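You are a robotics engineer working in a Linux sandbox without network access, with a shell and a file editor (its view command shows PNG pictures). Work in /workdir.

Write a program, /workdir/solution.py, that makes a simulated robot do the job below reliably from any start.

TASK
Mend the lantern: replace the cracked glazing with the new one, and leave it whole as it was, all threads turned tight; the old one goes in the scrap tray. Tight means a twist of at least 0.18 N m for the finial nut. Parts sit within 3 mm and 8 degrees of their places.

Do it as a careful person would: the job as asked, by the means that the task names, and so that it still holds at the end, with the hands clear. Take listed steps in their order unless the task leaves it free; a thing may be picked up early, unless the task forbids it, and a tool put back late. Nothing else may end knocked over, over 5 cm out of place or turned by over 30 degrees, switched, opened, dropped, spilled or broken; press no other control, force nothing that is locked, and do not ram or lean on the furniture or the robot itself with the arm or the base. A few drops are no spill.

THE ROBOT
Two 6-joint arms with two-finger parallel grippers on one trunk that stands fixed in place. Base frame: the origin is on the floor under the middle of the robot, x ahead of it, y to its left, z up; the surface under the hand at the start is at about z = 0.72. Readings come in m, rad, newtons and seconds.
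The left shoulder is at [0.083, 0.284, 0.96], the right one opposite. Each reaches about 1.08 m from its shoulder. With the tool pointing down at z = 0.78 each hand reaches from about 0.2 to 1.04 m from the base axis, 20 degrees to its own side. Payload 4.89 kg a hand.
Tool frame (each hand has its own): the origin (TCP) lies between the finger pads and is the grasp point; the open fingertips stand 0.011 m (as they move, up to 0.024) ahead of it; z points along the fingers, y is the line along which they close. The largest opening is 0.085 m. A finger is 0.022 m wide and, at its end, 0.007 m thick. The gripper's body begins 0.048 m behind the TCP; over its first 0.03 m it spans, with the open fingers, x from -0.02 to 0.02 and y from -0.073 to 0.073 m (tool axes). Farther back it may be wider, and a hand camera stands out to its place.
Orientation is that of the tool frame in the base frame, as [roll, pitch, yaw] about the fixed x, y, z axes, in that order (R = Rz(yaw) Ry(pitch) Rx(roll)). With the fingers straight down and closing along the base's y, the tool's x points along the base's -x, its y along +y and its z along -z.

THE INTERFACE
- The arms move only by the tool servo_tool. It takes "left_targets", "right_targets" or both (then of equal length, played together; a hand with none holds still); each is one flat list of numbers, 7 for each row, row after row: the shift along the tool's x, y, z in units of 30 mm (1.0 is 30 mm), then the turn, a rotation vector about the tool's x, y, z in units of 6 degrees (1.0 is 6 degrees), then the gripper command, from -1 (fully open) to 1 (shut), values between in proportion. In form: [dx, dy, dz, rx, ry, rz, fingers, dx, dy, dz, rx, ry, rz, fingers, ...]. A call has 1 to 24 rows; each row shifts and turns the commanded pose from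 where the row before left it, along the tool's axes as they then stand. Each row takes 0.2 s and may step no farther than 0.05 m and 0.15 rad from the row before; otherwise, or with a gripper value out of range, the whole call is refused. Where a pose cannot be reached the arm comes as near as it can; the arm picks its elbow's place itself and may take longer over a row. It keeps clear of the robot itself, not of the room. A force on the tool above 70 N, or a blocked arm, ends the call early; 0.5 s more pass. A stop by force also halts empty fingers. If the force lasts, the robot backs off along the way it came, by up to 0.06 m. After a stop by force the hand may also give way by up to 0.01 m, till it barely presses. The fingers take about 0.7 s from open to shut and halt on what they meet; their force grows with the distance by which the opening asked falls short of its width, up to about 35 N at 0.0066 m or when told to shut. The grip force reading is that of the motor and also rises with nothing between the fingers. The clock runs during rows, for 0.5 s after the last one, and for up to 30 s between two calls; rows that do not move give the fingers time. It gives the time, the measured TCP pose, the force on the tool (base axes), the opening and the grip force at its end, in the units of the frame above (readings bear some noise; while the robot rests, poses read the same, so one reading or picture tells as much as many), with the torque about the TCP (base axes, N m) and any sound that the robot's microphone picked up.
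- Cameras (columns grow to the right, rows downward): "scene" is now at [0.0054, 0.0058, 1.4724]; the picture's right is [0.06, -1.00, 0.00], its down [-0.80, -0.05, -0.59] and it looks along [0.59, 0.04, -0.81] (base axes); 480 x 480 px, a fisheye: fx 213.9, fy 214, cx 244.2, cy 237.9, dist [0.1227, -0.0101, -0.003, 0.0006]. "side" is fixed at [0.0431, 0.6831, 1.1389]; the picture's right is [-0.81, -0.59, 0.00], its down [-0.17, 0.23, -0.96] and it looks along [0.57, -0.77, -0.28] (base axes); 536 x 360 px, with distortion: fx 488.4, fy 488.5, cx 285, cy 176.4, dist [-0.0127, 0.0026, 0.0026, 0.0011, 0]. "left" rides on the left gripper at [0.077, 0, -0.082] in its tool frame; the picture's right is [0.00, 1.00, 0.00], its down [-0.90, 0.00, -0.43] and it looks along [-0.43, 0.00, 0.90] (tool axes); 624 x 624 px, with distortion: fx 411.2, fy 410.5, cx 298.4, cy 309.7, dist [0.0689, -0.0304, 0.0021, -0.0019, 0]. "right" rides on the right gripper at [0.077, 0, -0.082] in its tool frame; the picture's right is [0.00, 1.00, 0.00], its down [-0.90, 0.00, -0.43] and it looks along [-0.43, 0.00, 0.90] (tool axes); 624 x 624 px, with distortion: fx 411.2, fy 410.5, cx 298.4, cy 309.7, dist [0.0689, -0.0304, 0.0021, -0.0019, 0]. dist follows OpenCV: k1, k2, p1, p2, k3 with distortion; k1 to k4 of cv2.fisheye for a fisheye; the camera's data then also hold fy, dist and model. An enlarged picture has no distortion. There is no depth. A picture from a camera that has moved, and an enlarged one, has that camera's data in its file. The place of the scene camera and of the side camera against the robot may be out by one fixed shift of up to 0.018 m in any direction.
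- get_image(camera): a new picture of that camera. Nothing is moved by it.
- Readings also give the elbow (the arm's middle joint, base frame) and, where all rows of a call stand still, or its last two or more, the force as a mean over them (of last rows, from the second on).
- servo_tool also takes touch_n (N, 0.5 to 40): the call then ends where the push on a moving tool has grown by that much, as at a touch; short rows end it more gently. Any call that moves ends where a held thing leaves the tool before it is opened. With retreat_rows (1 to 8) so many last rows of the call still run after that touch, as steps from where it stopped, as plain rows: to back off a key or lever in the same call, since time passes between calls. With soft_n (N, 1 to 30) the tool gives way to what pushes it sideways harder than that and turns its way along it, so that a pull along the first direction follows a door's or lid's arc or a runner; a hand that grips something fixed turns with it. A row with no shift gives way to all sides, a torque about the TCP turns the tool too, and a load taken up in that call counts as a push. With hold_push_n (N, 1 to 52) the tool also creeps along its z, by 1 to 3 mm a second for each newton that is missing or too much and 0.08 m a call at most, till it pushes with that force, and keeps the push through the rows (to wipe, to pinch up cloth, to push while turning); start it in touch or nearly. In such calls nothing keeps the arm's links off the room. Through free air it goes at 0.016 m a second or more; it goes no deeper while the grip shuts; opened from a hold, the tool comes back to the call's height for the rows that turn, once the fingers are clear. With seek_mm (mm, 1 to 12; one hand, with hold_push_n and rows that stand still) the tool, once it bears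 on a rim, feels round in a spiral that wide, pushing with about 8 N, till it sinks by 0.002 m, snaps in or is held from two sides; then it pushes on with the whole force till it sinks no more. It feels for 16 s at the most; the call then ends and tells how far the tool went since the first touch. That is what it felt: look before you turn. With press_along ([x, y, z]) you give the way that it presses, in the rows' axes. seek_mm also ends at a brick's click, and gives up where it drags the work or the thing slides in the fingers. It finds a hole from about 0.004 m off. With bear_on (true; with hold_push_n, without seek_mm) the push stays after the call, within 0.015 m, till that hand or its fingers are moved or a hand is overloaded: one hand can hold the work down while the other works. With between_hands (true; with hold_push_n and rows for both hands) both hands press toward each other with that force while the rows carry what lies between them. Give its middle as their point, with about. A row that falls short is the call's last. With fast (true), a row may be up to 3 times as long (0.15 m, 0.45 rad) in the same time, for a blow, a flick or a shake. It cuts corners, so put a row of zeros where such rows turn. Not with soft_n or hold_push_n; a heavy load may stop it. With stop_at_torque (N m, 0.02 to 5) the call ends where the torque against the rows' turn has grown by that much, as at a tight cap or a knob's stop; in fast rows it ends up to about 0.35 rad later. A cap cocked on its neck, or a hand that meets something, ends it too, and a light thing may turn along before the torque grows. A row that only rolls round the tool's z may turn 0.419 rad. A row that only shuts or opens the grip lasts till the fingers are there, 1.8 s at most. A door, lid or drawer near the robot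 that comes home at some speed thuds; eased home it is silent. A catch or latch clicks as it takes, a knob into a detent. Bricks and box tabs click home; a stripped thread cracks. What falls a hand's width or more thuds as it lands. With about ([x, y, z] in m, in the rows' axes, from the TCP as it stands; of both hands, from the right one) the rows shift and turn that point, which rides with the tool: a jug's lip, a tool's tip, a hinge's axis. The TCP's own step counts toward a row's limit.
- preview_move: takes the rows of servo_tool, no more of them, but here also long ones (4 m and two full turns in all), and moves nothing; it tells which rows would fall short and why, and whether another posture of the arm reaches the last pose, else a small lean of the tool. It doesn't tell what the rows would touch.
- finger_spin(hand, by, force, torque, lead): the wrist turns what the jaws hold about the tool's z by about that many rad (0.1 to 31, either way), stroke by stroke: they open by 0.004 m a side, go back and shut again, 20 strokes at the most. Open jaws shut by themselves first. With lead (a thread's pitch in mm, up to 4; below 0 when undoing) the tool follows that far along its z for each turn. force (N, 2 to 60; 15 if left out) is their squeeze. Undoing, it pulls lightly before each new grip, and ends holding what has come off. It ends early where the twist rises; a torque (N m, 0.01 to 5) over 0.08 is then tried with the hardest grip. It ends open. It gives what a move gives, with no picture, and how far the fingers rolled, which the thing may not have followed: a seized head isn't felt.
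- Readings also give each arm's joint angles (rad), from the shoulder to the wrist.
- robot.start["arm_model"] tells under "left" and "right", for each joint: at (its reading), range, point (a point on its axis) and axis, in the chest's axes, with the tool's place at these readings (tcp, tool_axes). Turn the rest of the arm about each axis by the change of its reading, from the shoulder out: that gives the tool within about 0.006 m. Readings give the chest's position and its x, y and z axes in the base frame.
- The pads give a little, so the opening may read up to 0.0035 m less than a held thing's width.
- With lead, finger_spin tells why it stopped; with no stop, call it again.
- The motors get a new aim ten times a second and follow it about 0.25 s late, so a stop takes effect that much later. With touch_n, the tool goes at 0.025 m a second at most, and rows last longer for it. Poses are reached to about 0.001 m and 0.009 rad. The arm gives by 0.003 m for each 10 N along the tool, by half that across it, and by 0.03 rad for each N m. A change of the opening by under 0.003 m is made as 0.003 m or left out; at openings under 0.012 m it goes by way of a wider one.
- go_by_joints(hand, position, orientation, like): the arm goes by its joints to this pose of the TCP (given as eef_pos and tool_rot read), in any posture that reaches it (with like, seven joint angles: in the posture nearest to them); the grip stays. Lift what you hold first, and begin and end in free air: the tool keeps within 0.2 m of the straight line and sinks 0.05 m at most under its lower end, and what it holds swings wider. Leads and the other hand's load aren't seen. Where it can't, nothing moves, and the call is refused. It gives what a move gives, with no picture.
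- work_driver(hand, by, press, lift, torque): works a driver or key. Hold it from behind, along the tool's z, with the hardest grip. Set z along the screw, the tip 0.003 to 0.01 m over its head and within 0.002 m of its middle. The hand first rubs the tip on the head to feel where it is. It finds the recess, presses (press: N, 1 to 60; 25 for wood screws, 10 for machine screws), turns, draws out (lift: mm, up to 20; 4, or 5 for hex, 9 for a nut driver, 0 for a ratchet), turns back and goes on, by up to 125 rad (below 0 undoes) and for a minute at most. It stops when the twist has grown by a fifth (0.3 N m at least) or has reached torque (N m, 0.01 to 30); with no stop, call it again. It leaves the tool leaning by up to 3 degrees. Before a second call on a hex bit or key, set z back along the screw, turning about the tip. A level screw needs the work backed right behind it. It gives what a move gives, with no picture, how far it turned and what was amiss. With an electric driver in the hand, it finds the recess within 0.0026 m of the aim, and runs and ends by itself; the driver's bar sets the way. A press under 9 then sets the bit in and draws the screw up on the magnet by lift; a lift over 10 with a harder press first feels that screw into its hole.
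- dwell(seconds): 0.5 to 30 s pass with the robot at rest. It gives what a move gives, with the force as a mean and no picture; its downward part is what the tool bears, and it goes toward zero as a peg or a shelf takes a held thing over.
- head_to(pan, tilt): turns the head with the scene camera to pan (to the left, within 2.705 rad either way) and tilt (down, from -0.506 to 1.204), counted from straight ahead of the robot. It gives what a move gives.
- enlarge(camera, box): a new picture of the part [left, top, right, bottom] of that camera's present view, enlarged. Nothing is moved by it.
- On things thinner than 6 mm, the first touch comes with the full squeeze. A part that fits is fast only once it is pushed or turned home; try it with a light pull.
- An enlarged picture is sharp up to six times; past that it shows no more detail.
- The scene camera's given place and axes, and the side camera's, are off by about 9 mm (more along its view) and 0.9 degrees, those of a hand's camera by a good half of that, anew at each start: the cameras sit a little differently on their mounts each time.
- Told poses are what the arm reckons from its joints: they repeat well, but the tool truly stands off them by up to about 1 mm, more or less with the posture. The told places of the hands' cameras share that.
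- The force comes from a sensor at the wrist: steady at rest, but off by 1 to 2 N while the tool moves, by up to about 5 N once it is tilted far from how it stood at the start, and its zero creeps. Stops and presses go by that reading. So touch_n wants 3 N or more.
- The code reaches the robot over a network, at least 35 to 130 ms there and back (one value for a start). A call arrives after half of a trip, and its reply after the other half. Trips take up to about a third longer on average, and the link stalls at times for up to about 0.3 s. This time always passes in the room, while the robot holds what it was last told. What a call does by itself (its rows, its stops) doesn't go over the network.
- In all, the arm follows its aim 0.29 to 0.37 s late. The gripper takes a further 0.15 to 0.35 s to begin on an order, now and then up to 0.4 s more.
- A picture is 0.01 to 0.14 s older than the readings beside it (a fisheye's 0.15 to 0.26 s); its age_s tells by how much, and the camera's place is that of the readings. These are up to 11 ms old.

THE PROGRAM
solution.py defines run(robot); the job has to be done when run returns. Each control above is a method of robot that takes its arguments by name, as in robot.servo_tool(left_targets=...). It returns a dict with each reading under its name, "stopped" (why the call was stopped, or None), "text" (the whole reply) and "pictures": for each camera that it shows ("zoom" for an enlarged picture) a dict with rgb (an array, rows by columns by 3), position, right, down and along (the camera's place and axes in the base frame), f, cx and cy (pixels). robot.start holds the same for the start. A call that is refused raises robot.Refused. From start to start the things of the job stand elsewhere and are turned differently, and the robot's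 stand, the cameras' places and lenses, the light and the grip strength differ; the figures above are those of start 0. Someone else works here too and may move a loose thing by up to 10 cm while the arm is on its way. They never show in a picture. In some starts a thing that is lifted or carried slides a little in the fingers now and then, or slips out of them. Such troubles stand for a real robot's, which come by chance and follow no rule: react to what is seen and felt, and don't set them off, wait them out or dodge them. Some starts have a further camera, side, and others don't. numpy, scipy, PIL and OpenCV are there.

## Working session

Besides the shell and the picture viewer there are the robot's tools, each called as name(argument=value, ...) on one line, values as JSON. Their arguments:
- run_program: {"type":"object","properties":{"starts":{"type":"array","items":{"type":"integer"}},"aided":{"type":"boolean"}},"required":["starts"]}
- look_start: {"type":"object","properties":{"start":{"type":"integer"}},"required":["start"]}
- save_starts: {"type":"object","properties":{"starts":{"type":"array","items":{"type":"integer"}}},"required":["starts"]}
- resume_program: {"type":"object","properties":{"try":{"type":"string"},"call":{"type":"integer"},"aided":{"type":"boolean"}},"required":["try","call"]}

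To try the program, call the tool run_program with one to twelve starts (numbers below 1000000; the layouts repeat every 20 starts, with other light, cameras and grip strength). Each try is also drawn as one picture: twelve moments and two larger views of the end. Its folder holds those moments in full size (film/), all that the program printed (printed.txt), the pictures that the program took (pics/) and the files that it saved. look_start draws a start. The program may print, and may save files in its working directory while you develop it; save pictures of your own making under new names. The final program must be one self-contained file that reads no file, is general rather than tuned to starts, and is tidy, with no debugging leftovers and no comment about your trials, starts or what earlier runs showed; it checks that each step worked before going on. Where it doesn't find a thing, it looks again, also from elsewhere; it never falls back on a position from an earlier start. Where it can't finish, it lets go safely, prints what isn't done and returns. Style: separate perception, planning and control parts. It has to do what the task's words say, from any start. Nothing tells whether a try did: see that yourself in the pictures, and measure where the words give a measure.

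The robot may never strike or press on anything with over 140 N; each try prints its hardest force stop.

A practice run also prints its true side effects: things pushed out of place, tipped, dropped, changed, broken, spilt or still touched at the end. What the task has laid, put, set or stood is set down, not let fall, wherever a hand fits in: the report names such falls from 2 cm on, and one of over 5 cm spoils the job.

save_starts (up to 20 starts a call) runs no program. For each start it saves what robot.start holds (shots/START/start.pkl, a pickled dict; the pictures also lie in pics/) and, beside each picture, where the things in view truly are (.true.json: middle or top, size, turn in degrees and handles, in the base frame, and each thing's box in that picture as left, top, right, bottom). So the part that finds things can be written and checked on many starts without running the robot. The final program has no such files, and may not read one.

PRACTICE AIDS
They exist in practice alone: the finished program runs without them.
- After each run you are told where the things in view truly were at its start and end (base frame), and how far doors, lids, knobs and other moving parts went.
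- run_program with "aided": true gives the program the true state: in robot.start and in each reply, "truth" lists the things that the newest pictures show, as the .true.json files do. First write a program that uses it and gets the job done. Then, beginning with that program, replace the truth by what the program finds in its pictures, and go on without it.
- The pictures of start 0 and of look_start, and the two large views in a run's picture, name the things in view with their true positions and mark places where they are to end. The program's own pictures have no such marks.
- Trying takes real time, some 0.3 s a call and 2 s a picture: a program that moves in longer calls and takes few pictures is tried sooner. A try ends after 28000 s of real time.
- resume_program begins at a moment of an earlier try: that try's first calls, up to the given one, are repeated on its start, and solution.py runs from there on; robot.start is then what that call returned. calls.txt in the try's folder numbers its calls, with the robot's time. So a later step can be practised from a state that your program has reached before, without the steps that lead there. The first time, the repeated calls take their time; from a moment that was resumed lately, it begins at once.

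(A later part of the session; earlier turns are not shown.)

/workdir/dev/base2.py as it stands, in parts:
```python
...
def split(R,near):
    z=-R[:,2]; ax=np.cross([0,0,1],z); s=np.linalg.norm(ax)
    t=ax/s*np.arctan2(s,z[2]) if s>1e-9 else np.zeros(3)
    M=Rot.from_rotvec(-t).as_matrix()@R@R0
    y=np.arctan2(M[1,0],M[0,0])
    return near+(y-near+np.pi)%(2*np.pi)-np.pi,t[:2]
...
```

run_program(starts=[1,2,3,8,14,18], aided=true)

```text
start 1: the program ran to its end; ended at 387 s after 279 calls; force stops 0; side effects: none; picture: runs/009_start1/film.png
truly, at the start (base frame, m): new glazing middle [0.601, 0.081, 0.757], turned -21.0 degrees; lantern roof middle [0.59, -0.05, 0.846], turned -90.0 degrees; finial nut middle [0.59, -0.05, 0.874], turned -90.0 degrees; cracked glazing middle [0.59, -0.05, 0.811], turned -90.0 degrees; lantern scrap top [0.59, -0.215, 0.733], turned -90.0 degrees; lantern foot middle [0.59, -0.05, 0.799], turned -90.0 degrees; scrap tray middle [0.59, -0.215, 0.74], turned -90.0 degrees; stern lantern board middle [0.64, -0.05, 0.724], turned -90.0 degrees
truly, at the end (base frame, m): new glazing middle [0.59, -0.05, 0.811], turned -30.0 degrees; lantern roof middle [0.589, -0.05, 0.846], turned -90.0 degrees; finial nut middle [0.59, -0.05, 0.874], turned -126.0 degrees; cracked glazing middle [0.59, -0.215, 0.761], turned -90.0 degrees; lantern scrap top [0.59, -0.215, 0.733], turned -90.0 degrees; lantern foot middle [0.59, -0.05, 0.799], turned -90.0 degrees; stern lantern board middle [0.64, -0.05, 0.724], turned -90.0 degrees; scrap tray middle [0.59, -0.215, 0.74], turned -90.0 degrees; stern lantern leaflet middle [0.925, -0.003, 0.853], turned -91.0 degrees
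1] w0.0252 ff36.6 stopped in row 9 (right hand): the force on the tool changed by as much as was asked; the  
put        t273.7 [0.5887, -0.05, 0.8927] y0.2 tl[-0.   0.2] F[0.4, -0.1, 0.9] T[0.0, -0.01, 0.01] w0.0252 ff36.6 stopped in row 9 (right hand): the force on the tool changed by as much as was asked; the  
    down finial nut finial nut [0.59, -0.05, 0.88] -135.0 0 inhand [-1.  0. 13.]
screw      t285.3 [0.5899, -0.0502, 0.891] y-142.1 tl[-0.2  0.2] F[0.6, 0.1, 0.2] T[0.0, 0.11, 0.03] w0.0255 ff37.2  
    screw 
screw      t296.8 [0.5899, -0.0502, 0.8896] y-142.1 tl[-0.  -0.1] F[0.2, 0.0, -0.2] T[-0.03, 0.06, 0.01] w0.0255 ff36.5  
    screw 
screw      t308.2 [0.5899, -0.0502, 0.8891] y-142.3 tl[-0.  -0.1] F[0.3, 0.1, 0.3] T[-0.02, 0.04, 0.03] w0.0255 ff36.8  
    screw 
screw      t319.1 [0.59, -0.0501, 0.8883] y-142.4 tl[-0.1  0.1] F[0.2, 0.1, -0.3] T[-0.02, 0.02, 0.02] w0.0255 ff37.3  
    screw 
screw      t331.5 [0.5899, -0.0501, 0.8871] y-142.0 tl[-0. -0.] F[-0.1, -0.4, 0.3] T[0.04, -0.01, 0.02] w0.0255 ff36.9  
    screw 
END OF FAST
screw      t355.5 [0.5897, -0.05, 0.886] y-142.1 tl[-0.2  0.2] F[-0.4, -0.2, -0.1] T[0.02, -0.02, 0.02] w0.0255 ff36.6  
    screw 
46.0 -90.0
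screw      t371.8 [0.5898, -0.0501, 0.8856] y26.9 tl[ 0.1 -0.1] F[0.4, 0.3, 0.6] T[0.0, -0.01, -0.11] w0.0255 ff36.8 stopped in row 12 (right hand): the torque grew by the amount asked; the commanded pose is 
    screw 
-115.0 -90.0
tight      t373.3 [0.5898, -0.0501, 0.8856] y24.8 tl[ 0.1 -0.1] F[0.1, -0.6, 0.5] T[0.12, 0.08, 0.04] w0.0255 ff36.6  
-117.0 -90.0
tight      t374.9 [0.5898, -0.0501, 0.8856] y22.5 tl[ 0.1 -0. ] F[0.0, 0.0, 0.2] T[0.04, 0.02, 0.1] w0.0255 ff36.4  
-118.0 -90.0
tight      t376.4 [0.5898, -0.0501, 0.8856] y20.4 tl[ 0.1 -0.1] F[0.4, -0.2, 0.0] T[-0.05, 0.04, 0.09] w0.0252 ff36.8  
-118.0 -90.0
tight      t378.0 [0.5898, -0.0501, 0.8856] y18.1 tl[ 0.1 -0.1] F[0.4, -0.2, 0.4] T[-0.01, 0.03, 0.11] w0.0252 ff36.7  
-119.0 -90.0
tight      t379.6 [0.5898, -0.0501, 0.8856] y16.0 tl[ 0.1 -0.1] F[0.0, -0.2, -0.2] T[0.0, 0.0, 0.14] w0.0252 ff37.4  
-121.0 -90.0
tight      t381.1 [0.5898, -0.0501, 0.8856] y13.5 tl[ 0.1 -0. ] F[0.5, 0.1, 0.3] T[0.07, 0.09, 0.18] w0.0252 ff36.8  
-122.0 -90.0
tight      t382.7 [0.5898, -0.0501, 0.8856] y11.2 tl[ 0.1 -0.1] F[0.2, -0.3, 0.0] T[0.06, 0.05, 0.2] w0.0252 ff36.8  
-124.0 -90.0
tight      t384.2 [0.5898, -0.05, 0.8856] y9.0 tl[ 0.1 -0.1] F[0.2, -0.3, 0.4] T[0.03, 0.05, 0.2] w0.0252 ff36.8  
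-126.0 -90.0
    end

start 2: the program ran to its end; ended at 389 s after 285 calls; force stops 0; side effects: none; picture: runs/009_start2/film.png
truly, at the start (base frame, m): new glazing middle [0.662, 0.174, 0.757], turned 166.0 degrees; lantern roof middle [0.64, -0.05, 0.846], turned -90.0 degrees; finial nut middle [0.64, -0.05, 0.874], turned -90.0 degrees; cracked glazing middle [0.64, -0.05, 0.811], turned -90.0 degrees; lantern scrap top [0.64, -0.215, 0.733], turned -90.0 degrees; scrap tray middle [0.64, -0.215, 0.74], turned -90.0 degrees; lantern foot middle [0.64, -0.05, 0.799], turned -90.0 degrees; stern lantern board middle [0.69, -0.05, 0.724], turned -90.0 degrees
truly, at the end (base frame, m): new glazing middle [0.64, -0.05, 0.811], turned 150.0 degrees; lantern roof middle [0.64, -0.05, 0.846], turned -90.0 degrees; finial nut middle [0.64, -0.05, 0.874], turned -131.0 degrees; cracked glazing middle [0.64, -0.215, 0.761], turned -90.0 degrees; lantern scrap top [0.64, -0.215, 0.733], turned -90.0 degrees; lantern foot middle [0.64, -0.05, 0.799], turned -90.0 degrees; stern lantern board middle [0.69, -0.05, 0.724], turned -90.0 degrees; scrap tray middle [0.64, -0.215, 0.74], turned -90.0 degrees; stern lantern leaflet middle [0.935, -0.005, 0.853], turned -90.0 degrees
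.0253 ff34.4 stopped in row 9 (right hand): the force on the tool changed by as much as was asked; the  
put        t273.8 [0.6395, -0.0494, 0.8932] y0.1 tl[-0.4  0.1] F[-0.2, -0.8, 0.8] T[0.05, -0.01, -0.02] w0.0253 ff34.4 stopped in row 9 (right hand): the force on the tool changed by as much as was asked; the  
    down finial nut finial nut [0.64, -0.05, 0.88] -135.0 0 inhand [-1. -1. 13.]
screw      t284.3 [0.6396, -0.05, 0.8912] y-143.5 tl[0. 0.] F[0.2, -0.1, 1.0] T[-0.02, 0.02, 0.01] w0.0256 ff34.9  
    screw 
screw      t296.1 [0.64, -0.0496, 0.8905] y-143.9 tl[ 0.1 -0.1] F[3.1, 0.5, 0.6] T[0.06, -0.11, 0.01] w0.0253 ff34.8  
    screw 
screw      t308.8 [0.6395, -0.0499, 0.8887] y-144.0 tl[-0.1  0.1] F[0.0, -0.3, 0.9] T[0.06, 0.01, -0.01] w0.0253 ff34.4  
    screw 
screw      t321.8 [0.6397, -0.0498, 0.8883] y-143.7 tl[-0. -0.] F[0.4, -0.5, 0.5] T[0.09, 0.07, -0.01] w0.0253 ff34.3  
    screw 
screw      t334.3 [0.6395, -0.0499, 0.8875] y-144.0 tl[-0.   0.1] F[0.3, 0.3, 1.4] T[0.01, -0.02, 0.0] w0.0253 ff34.5  
    screw 
END OF FAST
screw      t357.9 [0.6394, -0.05, 0.8863] y-143.4 tl[0. 0.] F[0.0, -0.9, 1.1] T[0.13, 0.03, -0.01] w0.0253 ff34.8  
    screw 
51.0 -90.0
screw      t374.1 [0.6397, -0.0497, 0.8855] y19.4 tl[ 0.1 -0.2] F[0.2, 0.1, 0.3] T[-0.03, -0.05, -0.12] w0.0253 ff34.9 stopped in row 14 (right hand): the torque grew by the amount asked; the commanded pose is 
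    screw 
-117.0 -90.0
tight      t375.6 [0.6397, -0.0497, 0.8855] y17.7 tl[ 0.1 -0.2] F[-0.5, 0.0, 0.0] T[0.0, -0.05, 0.14] w0.0253 ff34.9  
-118.0 -90.0
tight      t377.1 [0.6397, -0.0497, 0.8855] y15.6 tl[ 0.  -0.2] F[-0.2, -0.2, 0.4] T[0.05, -0.02, 0.14] w0.0253 ff35.0  
-120.0 -90.0
tight      t378.7 [0.6397, -0.0497, 0.8855] y13.1 tl[ 0.1 -0.2] F[-0.2, -0.8, 0.4] T[-0.08, -0.04, 0.15] w0.0253 ff34.8  
-122.0 -90.0
tight      t380.2 [0.6397, -0.0497, 0.8855] y10.9 tl[-0.  -0.2] F[0.1, -1.4, 0.8] T[0.14, 0.03, 0.2] w0.0253 ff34.6  
-124.0 -90.0
tight      t381.7 [0.6397, -0.0497, 0.8855] y8.5 tl[ 0.1 -0.2] F[0.2, -0.9, 0.0] T[0.12, 0.03, 0.2] w0.0253 ff34.4  
-126.0 -90.0
tight      t383.2 [0.6397, -0.0497, 0.8855] y6.4 tl[-0.  -0.2] F[-0.3, -1.1, 0.6] T[0.1, -0.04, 0.22] w0.0253 ff34.4  
-127.0 -90.0
tight      t384.8 [0.6397, -0.0497, 0.8855] y4.3 tl[ 0.  -0.2] F[0.2, -0.6, 0.2] T[0.11, -0.01, 0.25] w0.0253 ff35.0  
-129.0 -90.0
tight      t386.3 [0.6397, -0.0497, 0.8855] y1.8 tl[ 0.  -0.2] F[0.3, -1.0, 0.6] T[0.09, 0.06, 0.29] w0.0253 ff34.7  
-131.0 -90.0
    end

start 3: the program ran to its end; ended at 408 s after 277 calls; force stops 0; side effects: none; picture: runs/009_start3/film.png
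truly, at the start (base frame, m): new glazing middle [0.555, 0.016, 0.757], turned 178.0 degrees; lantern roof middle [0.54, -0.1, 0.846], turned -90.0 degrees; finial nut middle [0.54, -0.1, 0.874], turned -90.0 degrees; cracked glazing middle [0.54, -0.1, 0.811], turned -90.0 degrees; lantern scrap top [0.54, -0.265, 0.733], turned -90.0 degrees; lantern foot middle [0.54, -0.1, 0.799], turned -90.0 degrees; stern lantern board middle [0.59, -0.1, 0.724], turned -90.0 degrees; scrap tray middle [0.54, -0.265, 0.74], turned -90.0 degrees; stern lantern leaflet middle [0.862, -0.176, 0.853], turned -95.0 degrees
truly, at the end (base frame, m): new glazing middle [0.542, -0.101, 0.811], turned 150.0 degrees; lantern roof middle [0.542, -0.101, 0.846], turned -90.0 degrees; finial nut middle [0.542, -0.101, 0.874], turned -131.0 degrees; cracked glazing middle [0.54, -0.264, 0.761], turned -90.0 degrees; lantern scrap top [0.541, -0.265, 0.733], turned -90.0 degrees; lantern foot middle [0.542, -0.101, 0.799], turned -90.0 degrees; stern lantern board middle [0.591, -0.1, 0.724], turned -90.0 degrees; scrap tray middle [0.541, -0.265, 0.74], turned -90.0 degrees; stern lantern leaflet middle [0.862, -0.176, 0.853], turned -95.0 degrees
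-0.  0. 17.]
STOP       t288.6 [0.5405, -0.0996, 0.8967] y0.0 tl[0.1 0.1] F[-0.5, 0.2, 0.6] T[0.0, -0.06, 0.02] w0.0252 ff40.4 stopped in row 9 (right hand): the force on the tool changed by as much as was asked; the  
put        t288.6 [0.5405, -0.0996, 0.8967] y0.0 tl[0.1 0.1] F[-0.5, 0.2, 0.6] T[0.0, -0.06, 0.02] w0.0252 ff40.4 stopped in row 9 (right hand): the force on the tool changed by as much as was asked; the  
    down finial nut finial nut [0.541, -0.1, 0.88] -135.0 0 inhand [-1. -0. 17.]
screw      t300.7 [0.5413, -0.0996, 0.8913] y-145.1 tl[ 0.2 -0.2] F[-0.2, 2.8, 0.4] T[0.13, -0.13, 0.02] w0.0252 ff41.2  
    screw 
screw      t314.1 [0.5413, -0.1, 0.8901] y-144.7 tl[ 0.1 -0. ] F[-0.6, 3.0, 0.5] T[0.08, -0.14, 0.05] w0.0252 ff40.5  
    screw 
screw      t326.7 [0.5413, -0.0999, 0.8897] y-145.0 tl[ 0.2 -0.1] F[-0.1, 2.3, 2.4] T[0.04, -0.04, 0.04] w0.0252 ff40.4  
    screw 
screw      t338.5 [0.5413, -0.1002, 0.888] y-145.2 tl[ 0.1 -0. ] F[0.7, 2.9, -0.1] T[0.08, -0.02, 0.03] w0.0252 ff40.2  
    screw 
screw      t351.5 [0.541, -0.1003, 0.887] y-144.8 tl[ 0.1 -0. ] F[-0.4, 0.2, 0.5] T[-0.03, -0.06, 0.04] w0.0252 ff41.7  
    screw 
END OF FAST
screw      t375.9 [0.5411, -0.1003, 0.8858] y-144.5 tl[-0.1  0.1] F[0.0, -0.7, 0.0] T[0.05, -0.01, 0.03] w0.0252 ff40.4  
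    screw 
49.0 -90.0
screw      t392.5 [0.5409, -0.1008, 0.8852] y18.5 tl[-0.  -0.2] F[-1.0, 0.9, 0.5] T[-0.12, -0.2, -0.12] w0.0252 ff40.5 stopped in row 15 (right hand): the torque grew by the amount asked; the commanded pose is 
    screw 
-118.0 -90.0
tight      t394.2 [0.5409, -0.1008, 0.8852] y16.6 tl[-0.1 -0.3] F[-0.3, -0.8, 0.0] T[0.04, 0.02, 0.1] w0.0252 ff41.4  
-119.0 -90.0
tight      t395.9 [0.5409, -0.1008, 0.8852] y14.4 tl[-0.2 -0.2] F[-0.6, -0.2, 0.0] T[0.2, -0.05, 0.14] w0.0252 ff40.6  
-122.0 -90.0
tight      t397.6 [0.5409, -0.1008, 0.8852] y12.3 tl[-0.1 -0.2] F[-0.6, -0.5, 0.7] T[-0.06, -0.15, 0.22] w0.0252 ff40.7  
-124.0 -90.0
tight      t399.3 [0.5409, -0.1007, 0.8852] y9.9 tl[-0.1 -0.2] F[-1.1, -0.9, -0.3] T[0.11, -0.13, 0.19] w0.0252 ff40.4  
-126.0 -90.0
tight      t400.9 [0.5409, -0.1007, 0.8852] y7.6 tl[-0.1 -0.2] F[-0.8, -0.5, -0.3] T[0.07, -0.13, 0.21] w0.0252 ff40.6  
-128.0 -90.0
tight      t402.6 [0.5409, -0.1007, 0.8852] y5.5 tl[-0.1 -0.2] F[-0.8, -0.5, -0.2] T[-0.04, -0.11, 0.26] w0.0252 ff40.5  
-129.0 -90.0
tight      t404.3 [0.5409, -0.1007, 0.8852] y3.0 tl[-0.1 -0.2] F[0.1, -0.4, -0.1] T[0.03, 0.0, 0.31] w0.0252 ff40.7  
-131.0 -90.0
    end

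start 8: the program ran to its end; ended at 389 s after 277 calls; force stops 0; side effects: none; picture: runs/009_start8/film.png
truly, at the start (base frame, m): new glazing middle [0.589, 0.135, 0.757], turned -23.0 degrees; lantern roof middle [0.64, -0.1, 0.846], turned -90.0 degrees; finial nut middle [0.64, -0.1, 0.874], turned -90.0 degrees; cracked glazing middle [0.64, -0.1, 0.811], turned -90.0 degrees; lantern scrap top [0.64, -0.265, 0.733], turned -90.0 degrees; scrap tray middle [0.64, -0.265, 0.74], turned -90.0 degrees; lantern foot middle [0.64, -0.1, 0.799], turned -90.0 degrees; stern lantern board middle [0.69, -0.1, 0.724], turned -90.0 degrees
truly, at the end (base frame, m): new glazing middle [0.639, -0.099, 0.811], turned -30.0 degrees; lantern roof middle [0.639, -0.099, 0.846], turned -90.0 degrees; finial nut middle [0.64, -0.099, 0.874], turned -131.0 degrees; cracked glazing middle [0.639, -0.265, 0.761], turned -90.0 degrees; lantern scrap top [0.64, -0.265, 0.733], turned -90.0 degrees; lantern foot middle [0.64, -0.099, 0.799], turned -90.0 degrees; stern lantern board middle [0.69, -0.1, 0.724], turned -90.0 degrees; scrap tray middle [0.64, -0.265, 0.74], turned -90.0 degrees; stern lantern leaflet middle [0.967, -0.164, 0.853], turned -90.0 degrees
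hand [-1.  0. 12.]
STOP       t275.8 [0.6393, -0.1, 0.8924] y0.1 tl[-0.1 -0.1] F[-0.9, 0.1, 0.6] T[-0.04, -0.19, -0.02] w0.0253 ff31.5 stopped in row 9 (right hand): the force on the tool changed by as much as was asked; the  
put        t275.8 [0.6393, -0.1, 0.8924] y0.1 tl[-0.1 -0.1] F[-0.9, 0.1, 0.6] T[-0.04, -0.19, -0.02] w0.0253 ff31.5 stopped in row 9 (right hand): the force on the tool changed by as much as was asked; the  
    down finial nut finial nut [0.64, -0.1, 0.88] -136.0 0 inhand [-1.  0. 12.]
screw      t286.7 [0.6397, -0.0995, 0.8911] y-147.7 tl[-0. -0.] F[2.8, 0.0, -0.4] T[0.0, -0.18, 0.02] w0.0253 ff32.4  
    screw 
screw      t299.5 [0.6395, -0.0997, 0.8899] y-148.0 tl[-0.1  0. ] F[-1.5, -3.3, 0.4] T[0.0, -0.24, 0.01] w0.0253 ff32.1  
    screw 
screw      t312.5 [0.6392, -0.0997, 0.889] y-148.3 tl[-0.1  0. ] F[-0.7, -2.5, 0.8] T[-0.04, -0.16, 0.01] w0.0253 ff31.6  
    screw 
screw      t323.4 [0.6394, -0.0996, 0.888] y-147.9 tl[-0.1  0.1] F[-1.2, -1.1, 0.2] T[0.0, -0.18, 0.01] w0.0253 ff31.7  
    screw 
screw      t335.6 [0.6395, -0.0996, 0.8873] y-147.9 tl[0.1 0. ] F[-0.8, 0.2, 0.1] T[0.01, -0.22, 0.0] w0.0253 ff31.6  
    screw 
END OF FAST
screw      t359.1 [0.6393, -0.0996, 0.8858] y-147.6 tl[-0.1 -0. ] F[-1.4, 0.6, -0.5] T[-0.03, -0.19, 0.03] w0.0253 ff32.1  
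    screw 
47.0 -90.0
screw      t375.0 [0.6396, -0.0995, 0.8854] y17.5 tl[0.1 0. ] F[-1.2, -0.5, 0.6] T[-0.07, -0.18, -0.16] w0.0253 ff31.4 stopped in row 14 (right hand): the torque grew by the amount asked; the commanded pose is 
    screw 
-118.0 -90.0
tight      t376.5 [0.6396, -0.0995, 0.8854] y15.5 tl[0.1 0.1] F[-1.5, -0.1, -0.2] T[0.16, -0.16, 0.08] w0.0253 ff32.7  
-120.0 -90.0
tight      t378.1 [0.6396, -0.0995, 0.8854] y13.5 tl[0.1 0. ] F[-1.4, 0.1, -0.3] T[-0.19, -0.27, 0.17] w0.0253 ff31.8  
-122.0 -90.0
tight      t379.6 [0.6396, -0.0995, 0.8854] y11.1 tl[0.1 0. ] F[-1.0, 0.7, -0.4] T[0.08, -0.11, 0.12] w0.0253 ff31.6  
-124.0 -90.0
tight      t381.2 [0.6396, -0.0995, 0.8854] y8.8 tl[0.1 0. ] F[-1.1, -0.2, -0.4] T[0.01, -0.2, 0.22] w0.0253 ff32.3  
-126.0 -90.0
tight      t382.8 [0.6396, -0.0996, 0.8854] y6.6 tl[0.1 0. ] F[-0.9, 0.1, -0.5] T[-0.02, -0.16, 0.21] w0.0253 ff31.7  
-127.0 -90.0
tight      t384.3 [0.6396, -0.0996, 0.8854] y4.5 tl[0.1 0. ] F[-1.5, -0.3, 0.5] T[0.01, -0.13, 0.28] w0.0253 ff32.3  
-129.0 -90.0
tight      t385.9 [0.6396, -0.0996, 0.8854] y2.2 tl[0.1 0. ] F[-1.1, -0.3, -0.1] T[0.04, -0.14, 0.32] w0.0253 ff32.2  
-131.0 -90.0
    end

start 14: the program ran to its end; ended at 396 s after 279 calls; force stops 0; side effects: none; picture: runs/009_start14/film.png
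truly, at the start (base frame, m): new glazing middle [0.727, 0.24, 0.757], turned 90.0 degrees; lantern roof middle [0.69, 0.05, 0.846], turned -90.0 degrees; finial nut middle [0.69, 0.05, 0.874], turned -90.0 degrees; cracked glazing middle [0.69, 0.05, 0.811], turned -90.0 degrees; lantern scrap top [0.69, -0.115, 0.733], turned -90.0 degrees; scrap tray middle [0.69, -0.115, 0.74], turned -90.0 degrees; lantern foot middle [0.69, 0.05, 0.799], turned -90.0 degrees; stern lantern board middle [0.74, 0.05, 0.724], turned -90.0 degrees
truly, at the end (base frame, m): new glazing middle [0.69, 0.051, 0.811], turned 90.0 degrees; lantern roof middle [0.69, 0.051, 0.846], turned -90.0 degrees; finial nut middle [0.69, 0.05, 0.874], turned -123.0 degrees; cracked glazing middle [0.69, -0.115, 0.761], turned -90.0 degrees; lantern scrap top [0.69, -0.115, 0.733], turned -90.0 degrees; lantern foot middle [0.69, 0.05, 0.799], turned -90.0 degrees; stern lantern board middle [0.74, 0.05, 0.724], turned -90.0 degrees; scrap tray middle [0.69, -0.115, 0.74], turned -90.0 degrees; stern lantern leaflet middle [1.009, 0.078, 0.853], turned -92.0 degrees
.2 -0.1] F[0.7, 0.2, 1.4] T[-0.06, 0.07, 0.01] w0.0252 ff39.5 stopped in row 9 (right hand): the force on the tool changed by as much as was asked; the  
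put        t280.9 [0.6885, 0.05, 0.8923] y0.0 tl[ 0.2 -0.1] F[0.7, 0.2, 1.4] T[-0.06, 0.07, 0.01] w0.0252 ff39.5 stopped in row 9 (right hand): the force on the tool changed by as much as was asked; the  
    down finial nut finial nut [0.69, 0.05, 0.88] -135.0 0 inhand [-1. -0. 12.]
screw      t293.1 [0.6896, 0.0499, 0.891] y-138.0 tl[-0.1  0. ] F[0.8, -0.4, 0.3] T[0.02, 0.1, 0.02] w0.026 ff40.5  
    screw 
screw      t305.2 [0.6897, 0.0502, 0.8901] y-138.5 tl[-0.1  0.2] F[1.3, 0.4, 3.7] T[-0.06, 0.15, 0.03] w0.026 ff39.9  
    screw 
screw      t316.2 [0.6895, 0.05, 0.889] y-138.1 tl[-0.1 -0.1] F[0.8, 0.4, 1.2] T[-0.03, 0.13, 0.04] w0.026 ff39.8  
    screw 
screw      t327.5 [0.6895, 0.0499, 0.8882] y-138.1 tl[ 0.  -0.1] F[0.9, 0.4, 1.7] T[-0.02, 0.07, 0.03] w0.026 ff39.8  
    screw 
screw      t339.2 [0.6898, 0.0504, 0.8866] y-138.2 tl[-0.1  0.1] F[0.9, 0.6, 0.6] T[-0.09, 0.14, 0.03] w0.026 ff39.6  
    screw 
END OF FAST
screw      t363.4 [0.6897, 0.0504, 0.8861] y-137.7 tl[0. 0.] F[1.2, -0.1, 0.6] T[0.01, 0.17, 0.03] w0.026 ff40.3  
    screw 
46.0 -90.0
screw      t379.7 [0.6895, 0.0503, 0.8856] y29.5 tl[0.1 0. ] F[1.2, 0.8, 1.2] T[-0.1, 0.07, -0.11] w0.026 ff39.6 stopped in row 13 (right hand): the torque grew by the amount asked; the commanded pose is 
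    screw 
-117.0 -90.0
tight      t381.3 [0.6895, 0.0502, 0.8856] y27.8 tl[0.1 0. ] F[0.9, 0.5, 0.6] T[0.11, 0.19, 0.13] w0.026 ff39.9  
-119.0 -90.0
tight      t382.9 [0.6895, 0.0503, 0.8856] y25.8 tl[0.1 0. ] F[1.8, -0.6, 1.0] T[-0.01, 0.2, 0.17] w0.026 ff39.8  
-120.0 -90.0
tight      t384.6 [0.6895, 0.0503, 0.8855] y23.2 tl[0.1 0.1] F[0.9, 1.2, 0.6] T[-0.03, 0.17, 0.09] w0.0256 ff39.9  
-120.0 -90.0
tight      t386.2 [0.6895, 0.0503, 0.8855] y20.9 tl[0.1 0. ] F[0.7, -0.2, 0.4] T[0.03, 0.11, 0.1] w0.0256 ff40.0  
-120.0 -90.0
tight      t387.8 [0.6895, 0.0503, 0.8855] y18.7 tl[0.1 0. ] F[0.3, -0.3, 0.5] T[-0.02, 0.0, 0.02] w0.0256 ff39.4  
-120.0 -90.0
tight      t389.4 [0.6895, 0.0503, 0.8855] y16.5 tl[0.1 0. ] F[-0.1, -0.3, 1.2] T[0.04, 0.01, 0.13] w0.0252 ff39.3  
-120.0 -90.0
tight      t391.0 [0.6895, 0.0503, 0.8855] y14.1 tl[-0. -0.] F[0.5, -0.4, 1.2] T[0.02, 0.09, 0.17] w0.0252 ff39.5  
-122.0 -90.0
tight      t392.6 [0.6895, 0.0503, 0.8855] y12.0 tl[0.1 0. ] F[1.0, 0.9, 1.3] T[-0.12, 0.08, 0.25] w0.0252 ff39.7  
-123.0 -90.0
    end

start 18: the program ran to its end; ended at 407 s after 279 calls; force stops 0; side effects: none; picture: runs/009_start18/film.png
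truly, at the start (base frame, m): new glazing middle [0.496, 0.066, 0.753], turned -106.0 degrees; lantern roof middle [0.59, -0.05, 0.846], turned -90.0 degrees; finial nut middle [0.59, -0.05, 0.874], turned -90.0 degrees; cracked glazing middle [0.59, -0.05, 0.811], turned -90.0 degrees; lantern scrap top [0.59, -0.215, 0.733], turned -90.0 degrees; scrap tray middle [0.59, -0.215, 0.74], turned -90.0 degrees; lantern foot middle [0.59, -0.05, 0.799], turned -90.0 degrees; stern lantern board middle [0.64, -0.05, 0.724], turned -90.0 degrees
truly, at the end (base frame, m): new glazing middle [0.59, -0.05, 0.811], turned -90.0 degrees; lantern roof middle [0.59, -0.05, 0.846], turned -90.0 degrees; finial nut middle [0.59, -0.05, 0.874], turned -126.0 degrees; cracked glazing middle [0.589, -0.215, 0.761], turned -90.0 degrees; lantern scrap top [0.59, -0.215, 0.733], turned -90.0 degrees; lantern foot middle [0.59, -0.05, 0.799], turned -90.0 degrees; stern lantern board middle [0.64, -0.05, 0.724], turned -90.0 degrees; scrap tray middle [0.59, -0.215, 0.74], turned -90.0 degrees; stern lantern leaflet middle [0.914, 0.027, 0.853], turned -87.0 degrees
0252 ff32.8 stopped in row 9 (right hand): the force on the tool changed by as much as was asked; the  
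put        t288.0 [0.5897, -0.0495, 0.893] y0.2 tl[-0. -0.] F[-0.8, -0.1, 0.9] T[-0.04, -0.11, 0.02] w0.0252 ff32.8 stopped in row 9 (right hand): the force on the tool changed by as much as was asked; the  
    down finial nut finial nut [0.59, -0.05, 0.88] -135.0 0 inhand [-0. -0. 13.]
screw      t299.9 [0.5897, -0.0496, 0.8911] y-142.0 tl[-0.1  0. ] F[-0.6, -0.1, 1.5] T[0.02, -0.06, 0.03] w0.0255 ff32.3  
    screw 
screw      t313.6 [0.5903, -0.0497, 0.8906] y-142.6 tl[0.  0.1] F[0.0, 0.2, 4.3] T[-0.07, -0.01, 0.03] w0.0255 ff32.4  
    screw 
screw      t325.5 [0.5904, -0.0494, 0.8888] y-142.1 tl[0.1 0.1] F[-0.4, 0.0, 1.3] T[0.01, -0.06, 0.07] w0.0255 ff32.3  
    screw 
screw      t338.0 [0.5906, -0.0496, 0.8884] y-142.1 tl[-0.1  0. ] F[0.9, -0.1, 0.6] T[-0.01, 0.07, 0.04] w0.0255 ff33.2  
    screw 
screw      t349.8 [0.5904, -0.0498, 0.8876] y-142.4 tl[0.  0.1] F[-0.4, 1.0, 3.6] T[-0.15, -0.07, 0.04] w0.0255 ff32.6  
    screw 
END OF FAST
screw      t374.0 [0.5904, -0.0497, 0.8861] y-141.9 tl[-0.1  0. ] F[0.7, 0.3, 0.9] T[-0.04, 0.1, 0.0] w0.0255 ff33.1  
    screw 
45.0 -90.0
screw      t390.9 [0.5896, -0.05, 0.8856] y25.9 tl[ 0.1 -0.1] F[-0.2, 0.1, 1.6] T[0.02, -0.07, -0.11] w0.0255 ff32.9 stopped in row 13 (right hand): the torque grew by the amount asked; the commanded pose is 
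    screw 
-114.0 -90.0
tight      t392.6 [0.5896, -0.05, 0.8856] y24.3 tl[ 0.1 -0.1] F[0.3, -1.4, 0.2] T[0.12, 0.04, 0.03] w0.0255 ff33.1  
-115.0 -90.0
tight      t394.3 [0.5896, -0.05, 0.8856] y22.1 tl[ 0.1 -0.1] F[-0.5, 0.4, 0.2] T[-0.04, -0.05, 0.14] w0.0252 ff32.8  
-115.0 -90.0
tight      t396.0 [0.5896, -0.05, 0.8856] y19.9 tl[ 0.  -0.1] F[-0.4, 0.1, 0.5] T[0.0, -0.01, 0.13] w0.0252 ff33.0  
-117.0 -90.0
tight      t397.7 [0.5897, -0.05, 0.8856] y17.7 tl[ 0.  -0.1] F[0.3, -0.3, 1.3] T[0.03, 0.05, 0.13] w0.0252 ff32.8  
-119.0 -90.0
tight      t399.4 [0.5897, -0.0499, 0.8856] y15.1 tl[ 0.1 -0.1] F[-0.5, 0.7, 1.5] T[-0.07, -0.07, 0.18] w0.0252 ff32.6  
-121.0 -90.0
tight      t401.1 [0.5897, -0.0499, 0.8856] y13.2 tl[ 0.1 -0.1] F[-0.3, -0.4, 0.6] T[0.06, 0.0, 0.16] w0.0252 ff32.5  
-122.0 -90.0
tight      t402.7 [0.5897, -0.0499, 0.8856] y10.9 tl[ 0.1 -0.1] F[-0.3, -0.6, -0.1] T[0.0, -0.1, 0.22] w0.0252 ff33.0  
-124.0 -90.0
tight      t404.4 [0.5897, -0.0499, 0.8856] y8.4 tl[-0.  -0.1] F[0.1, 0.4, 1.2] T[-0.06, 0.0, 0.24] w0.0252 ff33.4  
-126.0 -90.0
    end
```

```bash
cd /workdir; ls runs
```

```text
002_start0
003_start0
004_start0
005_start0
006_start0
007_start0
008_start0
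009_start1
009_start14
009_start18
009_start2
009_start3
009_start8
```

```bash
cd /workdir; cat > dev/anom.py <<'EOF'
import pickle,sys,numpy as np
for d in sys.argv[1:]:
    L=pickle.load(open(d+'/log.pkl','rb')); prev={}; ih=None
    print(d,len(L))
    for i,e in enumerate(L):
        if e['side']=='scene': continue
        held=None
        for k,t in e['truth'].items():
            if 'centre' not in t: continue
            c=np.array(t['centre'])
            if e['tag'].endswith(k) and e['tag'].split()[0] in('grip','lifted','carried','before','down'):
                o=e['rot'].T@(c-e['pos'])*1000
                if e['tag'].startswith('grip'): ih=(o,t['tilt'])
                elif np.linalg.norm(o-ih[0])>1.9 or abs(t['tilt']-ih[1])>1.5: print('  slide',i,e['tag'],ih[0].round(),ih[1],'->',o.round(),t['tilt'],e['width']); ih=(o,t['tilt'])
                if e['tag'].startswith('grip') and t['tilt']>1: print('  tilt',e['tag'],t['tilt'],o.round(),e['width'])
            elif k in prev and np.linalg.norm(c-prev[k])>0.0025 and np.linalg.norm(c-e['pos'])>0.04 and not e['tag'].startswith('left'): print('  moved',i,e['tag'],k,prev[k],c)
            prev[k]=c
EOF
python3 dev/anom.py runs/009*
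```

```text
runs/009_start1 91
runs/009_start14 91
runs/009_start18 91
  tilt grip new glazing 13 [ 0.  1. 24.] 0.0512
runs/009_start2 93
  moved 57 near lantern roof lantern roof [ 0.755 -0.14   0.742] [ 0.768 -0.062  0.742]
  moved 58 over lantern roof lantern roof [ 0.768 -0.062  0.742] [ 0.768 -0.059  0.742]
runs/009_start3 90
  slide 33 carried cracked glazing [ 0.  0. 24.] 0 -> [ 0. -0. 26.] 0 0.05
  slide 70 lifted finial nut [ 0.  0. 13.] 0 -> [-0. -0. 16.] 0 0.0252
runs/009_start8 90
```

```bash
cd /workdir; cat > dev/show.py <<'EOF'
import pickle,sys,numpy as np,cv2
def load(d):
    L=pickle.load(open(d+'/log.pkl','rb'))
    for e in L:
        e['pic']['rgb']=cv2.imdecode(e['pic']['rgb'],1)
    return L
def grid(ims,cols,size,out='/workdir/v/m.png'):
    o=[]
    for tag,im in ims:
        s=size/max(im.shape[:2]); im=cv2.resize(im,None,fx=s,fy=s,interpolation=cv2.INTER_AREA if s<1 else cv2.INTER_CUBIC)
        c=np.zeros((size,size,3),np.uint8); im=im[:size,:size]; c[:im.shape[0],:im.shape[1]]=im
        cv2.putText(c,tag,(3,13),0,0.45,(0,255,255),1); o.append(c)
    while len(o)%cols: o.append(np.zeros_like(o[0]))
    cv2.imwrite(out,np.vstack([np.hstack(o[i:i+cols]) for i in range(0,len(o),cols)])[...,::-1])
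if __name__=='__main__':
    L=load(sys.argv[1])
    if len(sys.argv)==2: print(' | '.join(f"{i} {e['tag']}" for i,e in enumerate(L)))
    else: grid([(f"{i} {L[int(i)]['tag']}",L[int(i)]['pic']['rgb']) for i in sys.argv[4:]],int(sys.argv[2]),int(sys.argv[3]))
EOF
python3 dev/show.py runs/009_start18; python3 dev/show.py runs/009_start18 5 330 0 1 2 4 7 9 12 16 18 21 25 27 29 31 36 44 46 48 50 52
```

```text
0 scene | 1 cal | 2 cal | 3 cal | 4 cal | 5 cal | 6 cal | 7 wide | 8 over finial nut | 9 near finial nut | 10 at finial nut | 11 grip finial nut | 12 lifted finial nut | 13 carried finial nut | 14 target | 15 before finial nut | 16 down finial nut | 17 left finial nut | 18 over lantern roof | 19 near lantern roof | 20 at lantern roof | 21 grip lantern roof | 22 lifted lantern roof | 23 carried lantern roof | 24 target | 25 before lantern roof | 26 down lantern roof | 27 left lantern roof | 28 over cracked glazing | 29 near cracked glazing | 30 at cracked glazing | 31 grip cracked glazing | 32 lifted cracked glazing | 33 carried cracked glazing | 34 target | 35 before cracked glazing | 36 down cracked glazing | 37 left cracked glazing | 38 cal | 39 cal | 40 cal | 41 cal | 42 cal | 43 cal | 44 wide | 45 over new glazing | 46 near new glazing | 47 at new glazing | 48 grip new glazing | 49 lifted new glazing | 50 carried new glazing | 51 target | 52 before new glazing | 53 down new glazing | 54 left new glazing | 55 over new glazing | 56 over lantern roof | 57 near lantern roof | 58 at lantern roof | 59 grip lantern roof | 60 lifted lantern roof | 61 carried lantern roof | 62 target | 63 before lantern roof | 64 down lantern roof | 65 left lantern roof | 66 over finial nut | 67 near finial nut | 68 at finial nut | 69 grip finial nut | 70 lifted finial nut | 71 carried finial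 nut | 72 target | 73 before finial nut | 74 down finial nut | 75 screw | 76 screw | 77 screw | 78 screw | 79 screw | 80 screw | 81 screw | 82 screw | 83 screw | 84 screw | 85 screw | 86 screw | 87 screw | 88 screw | 89 screw | 90 end
```

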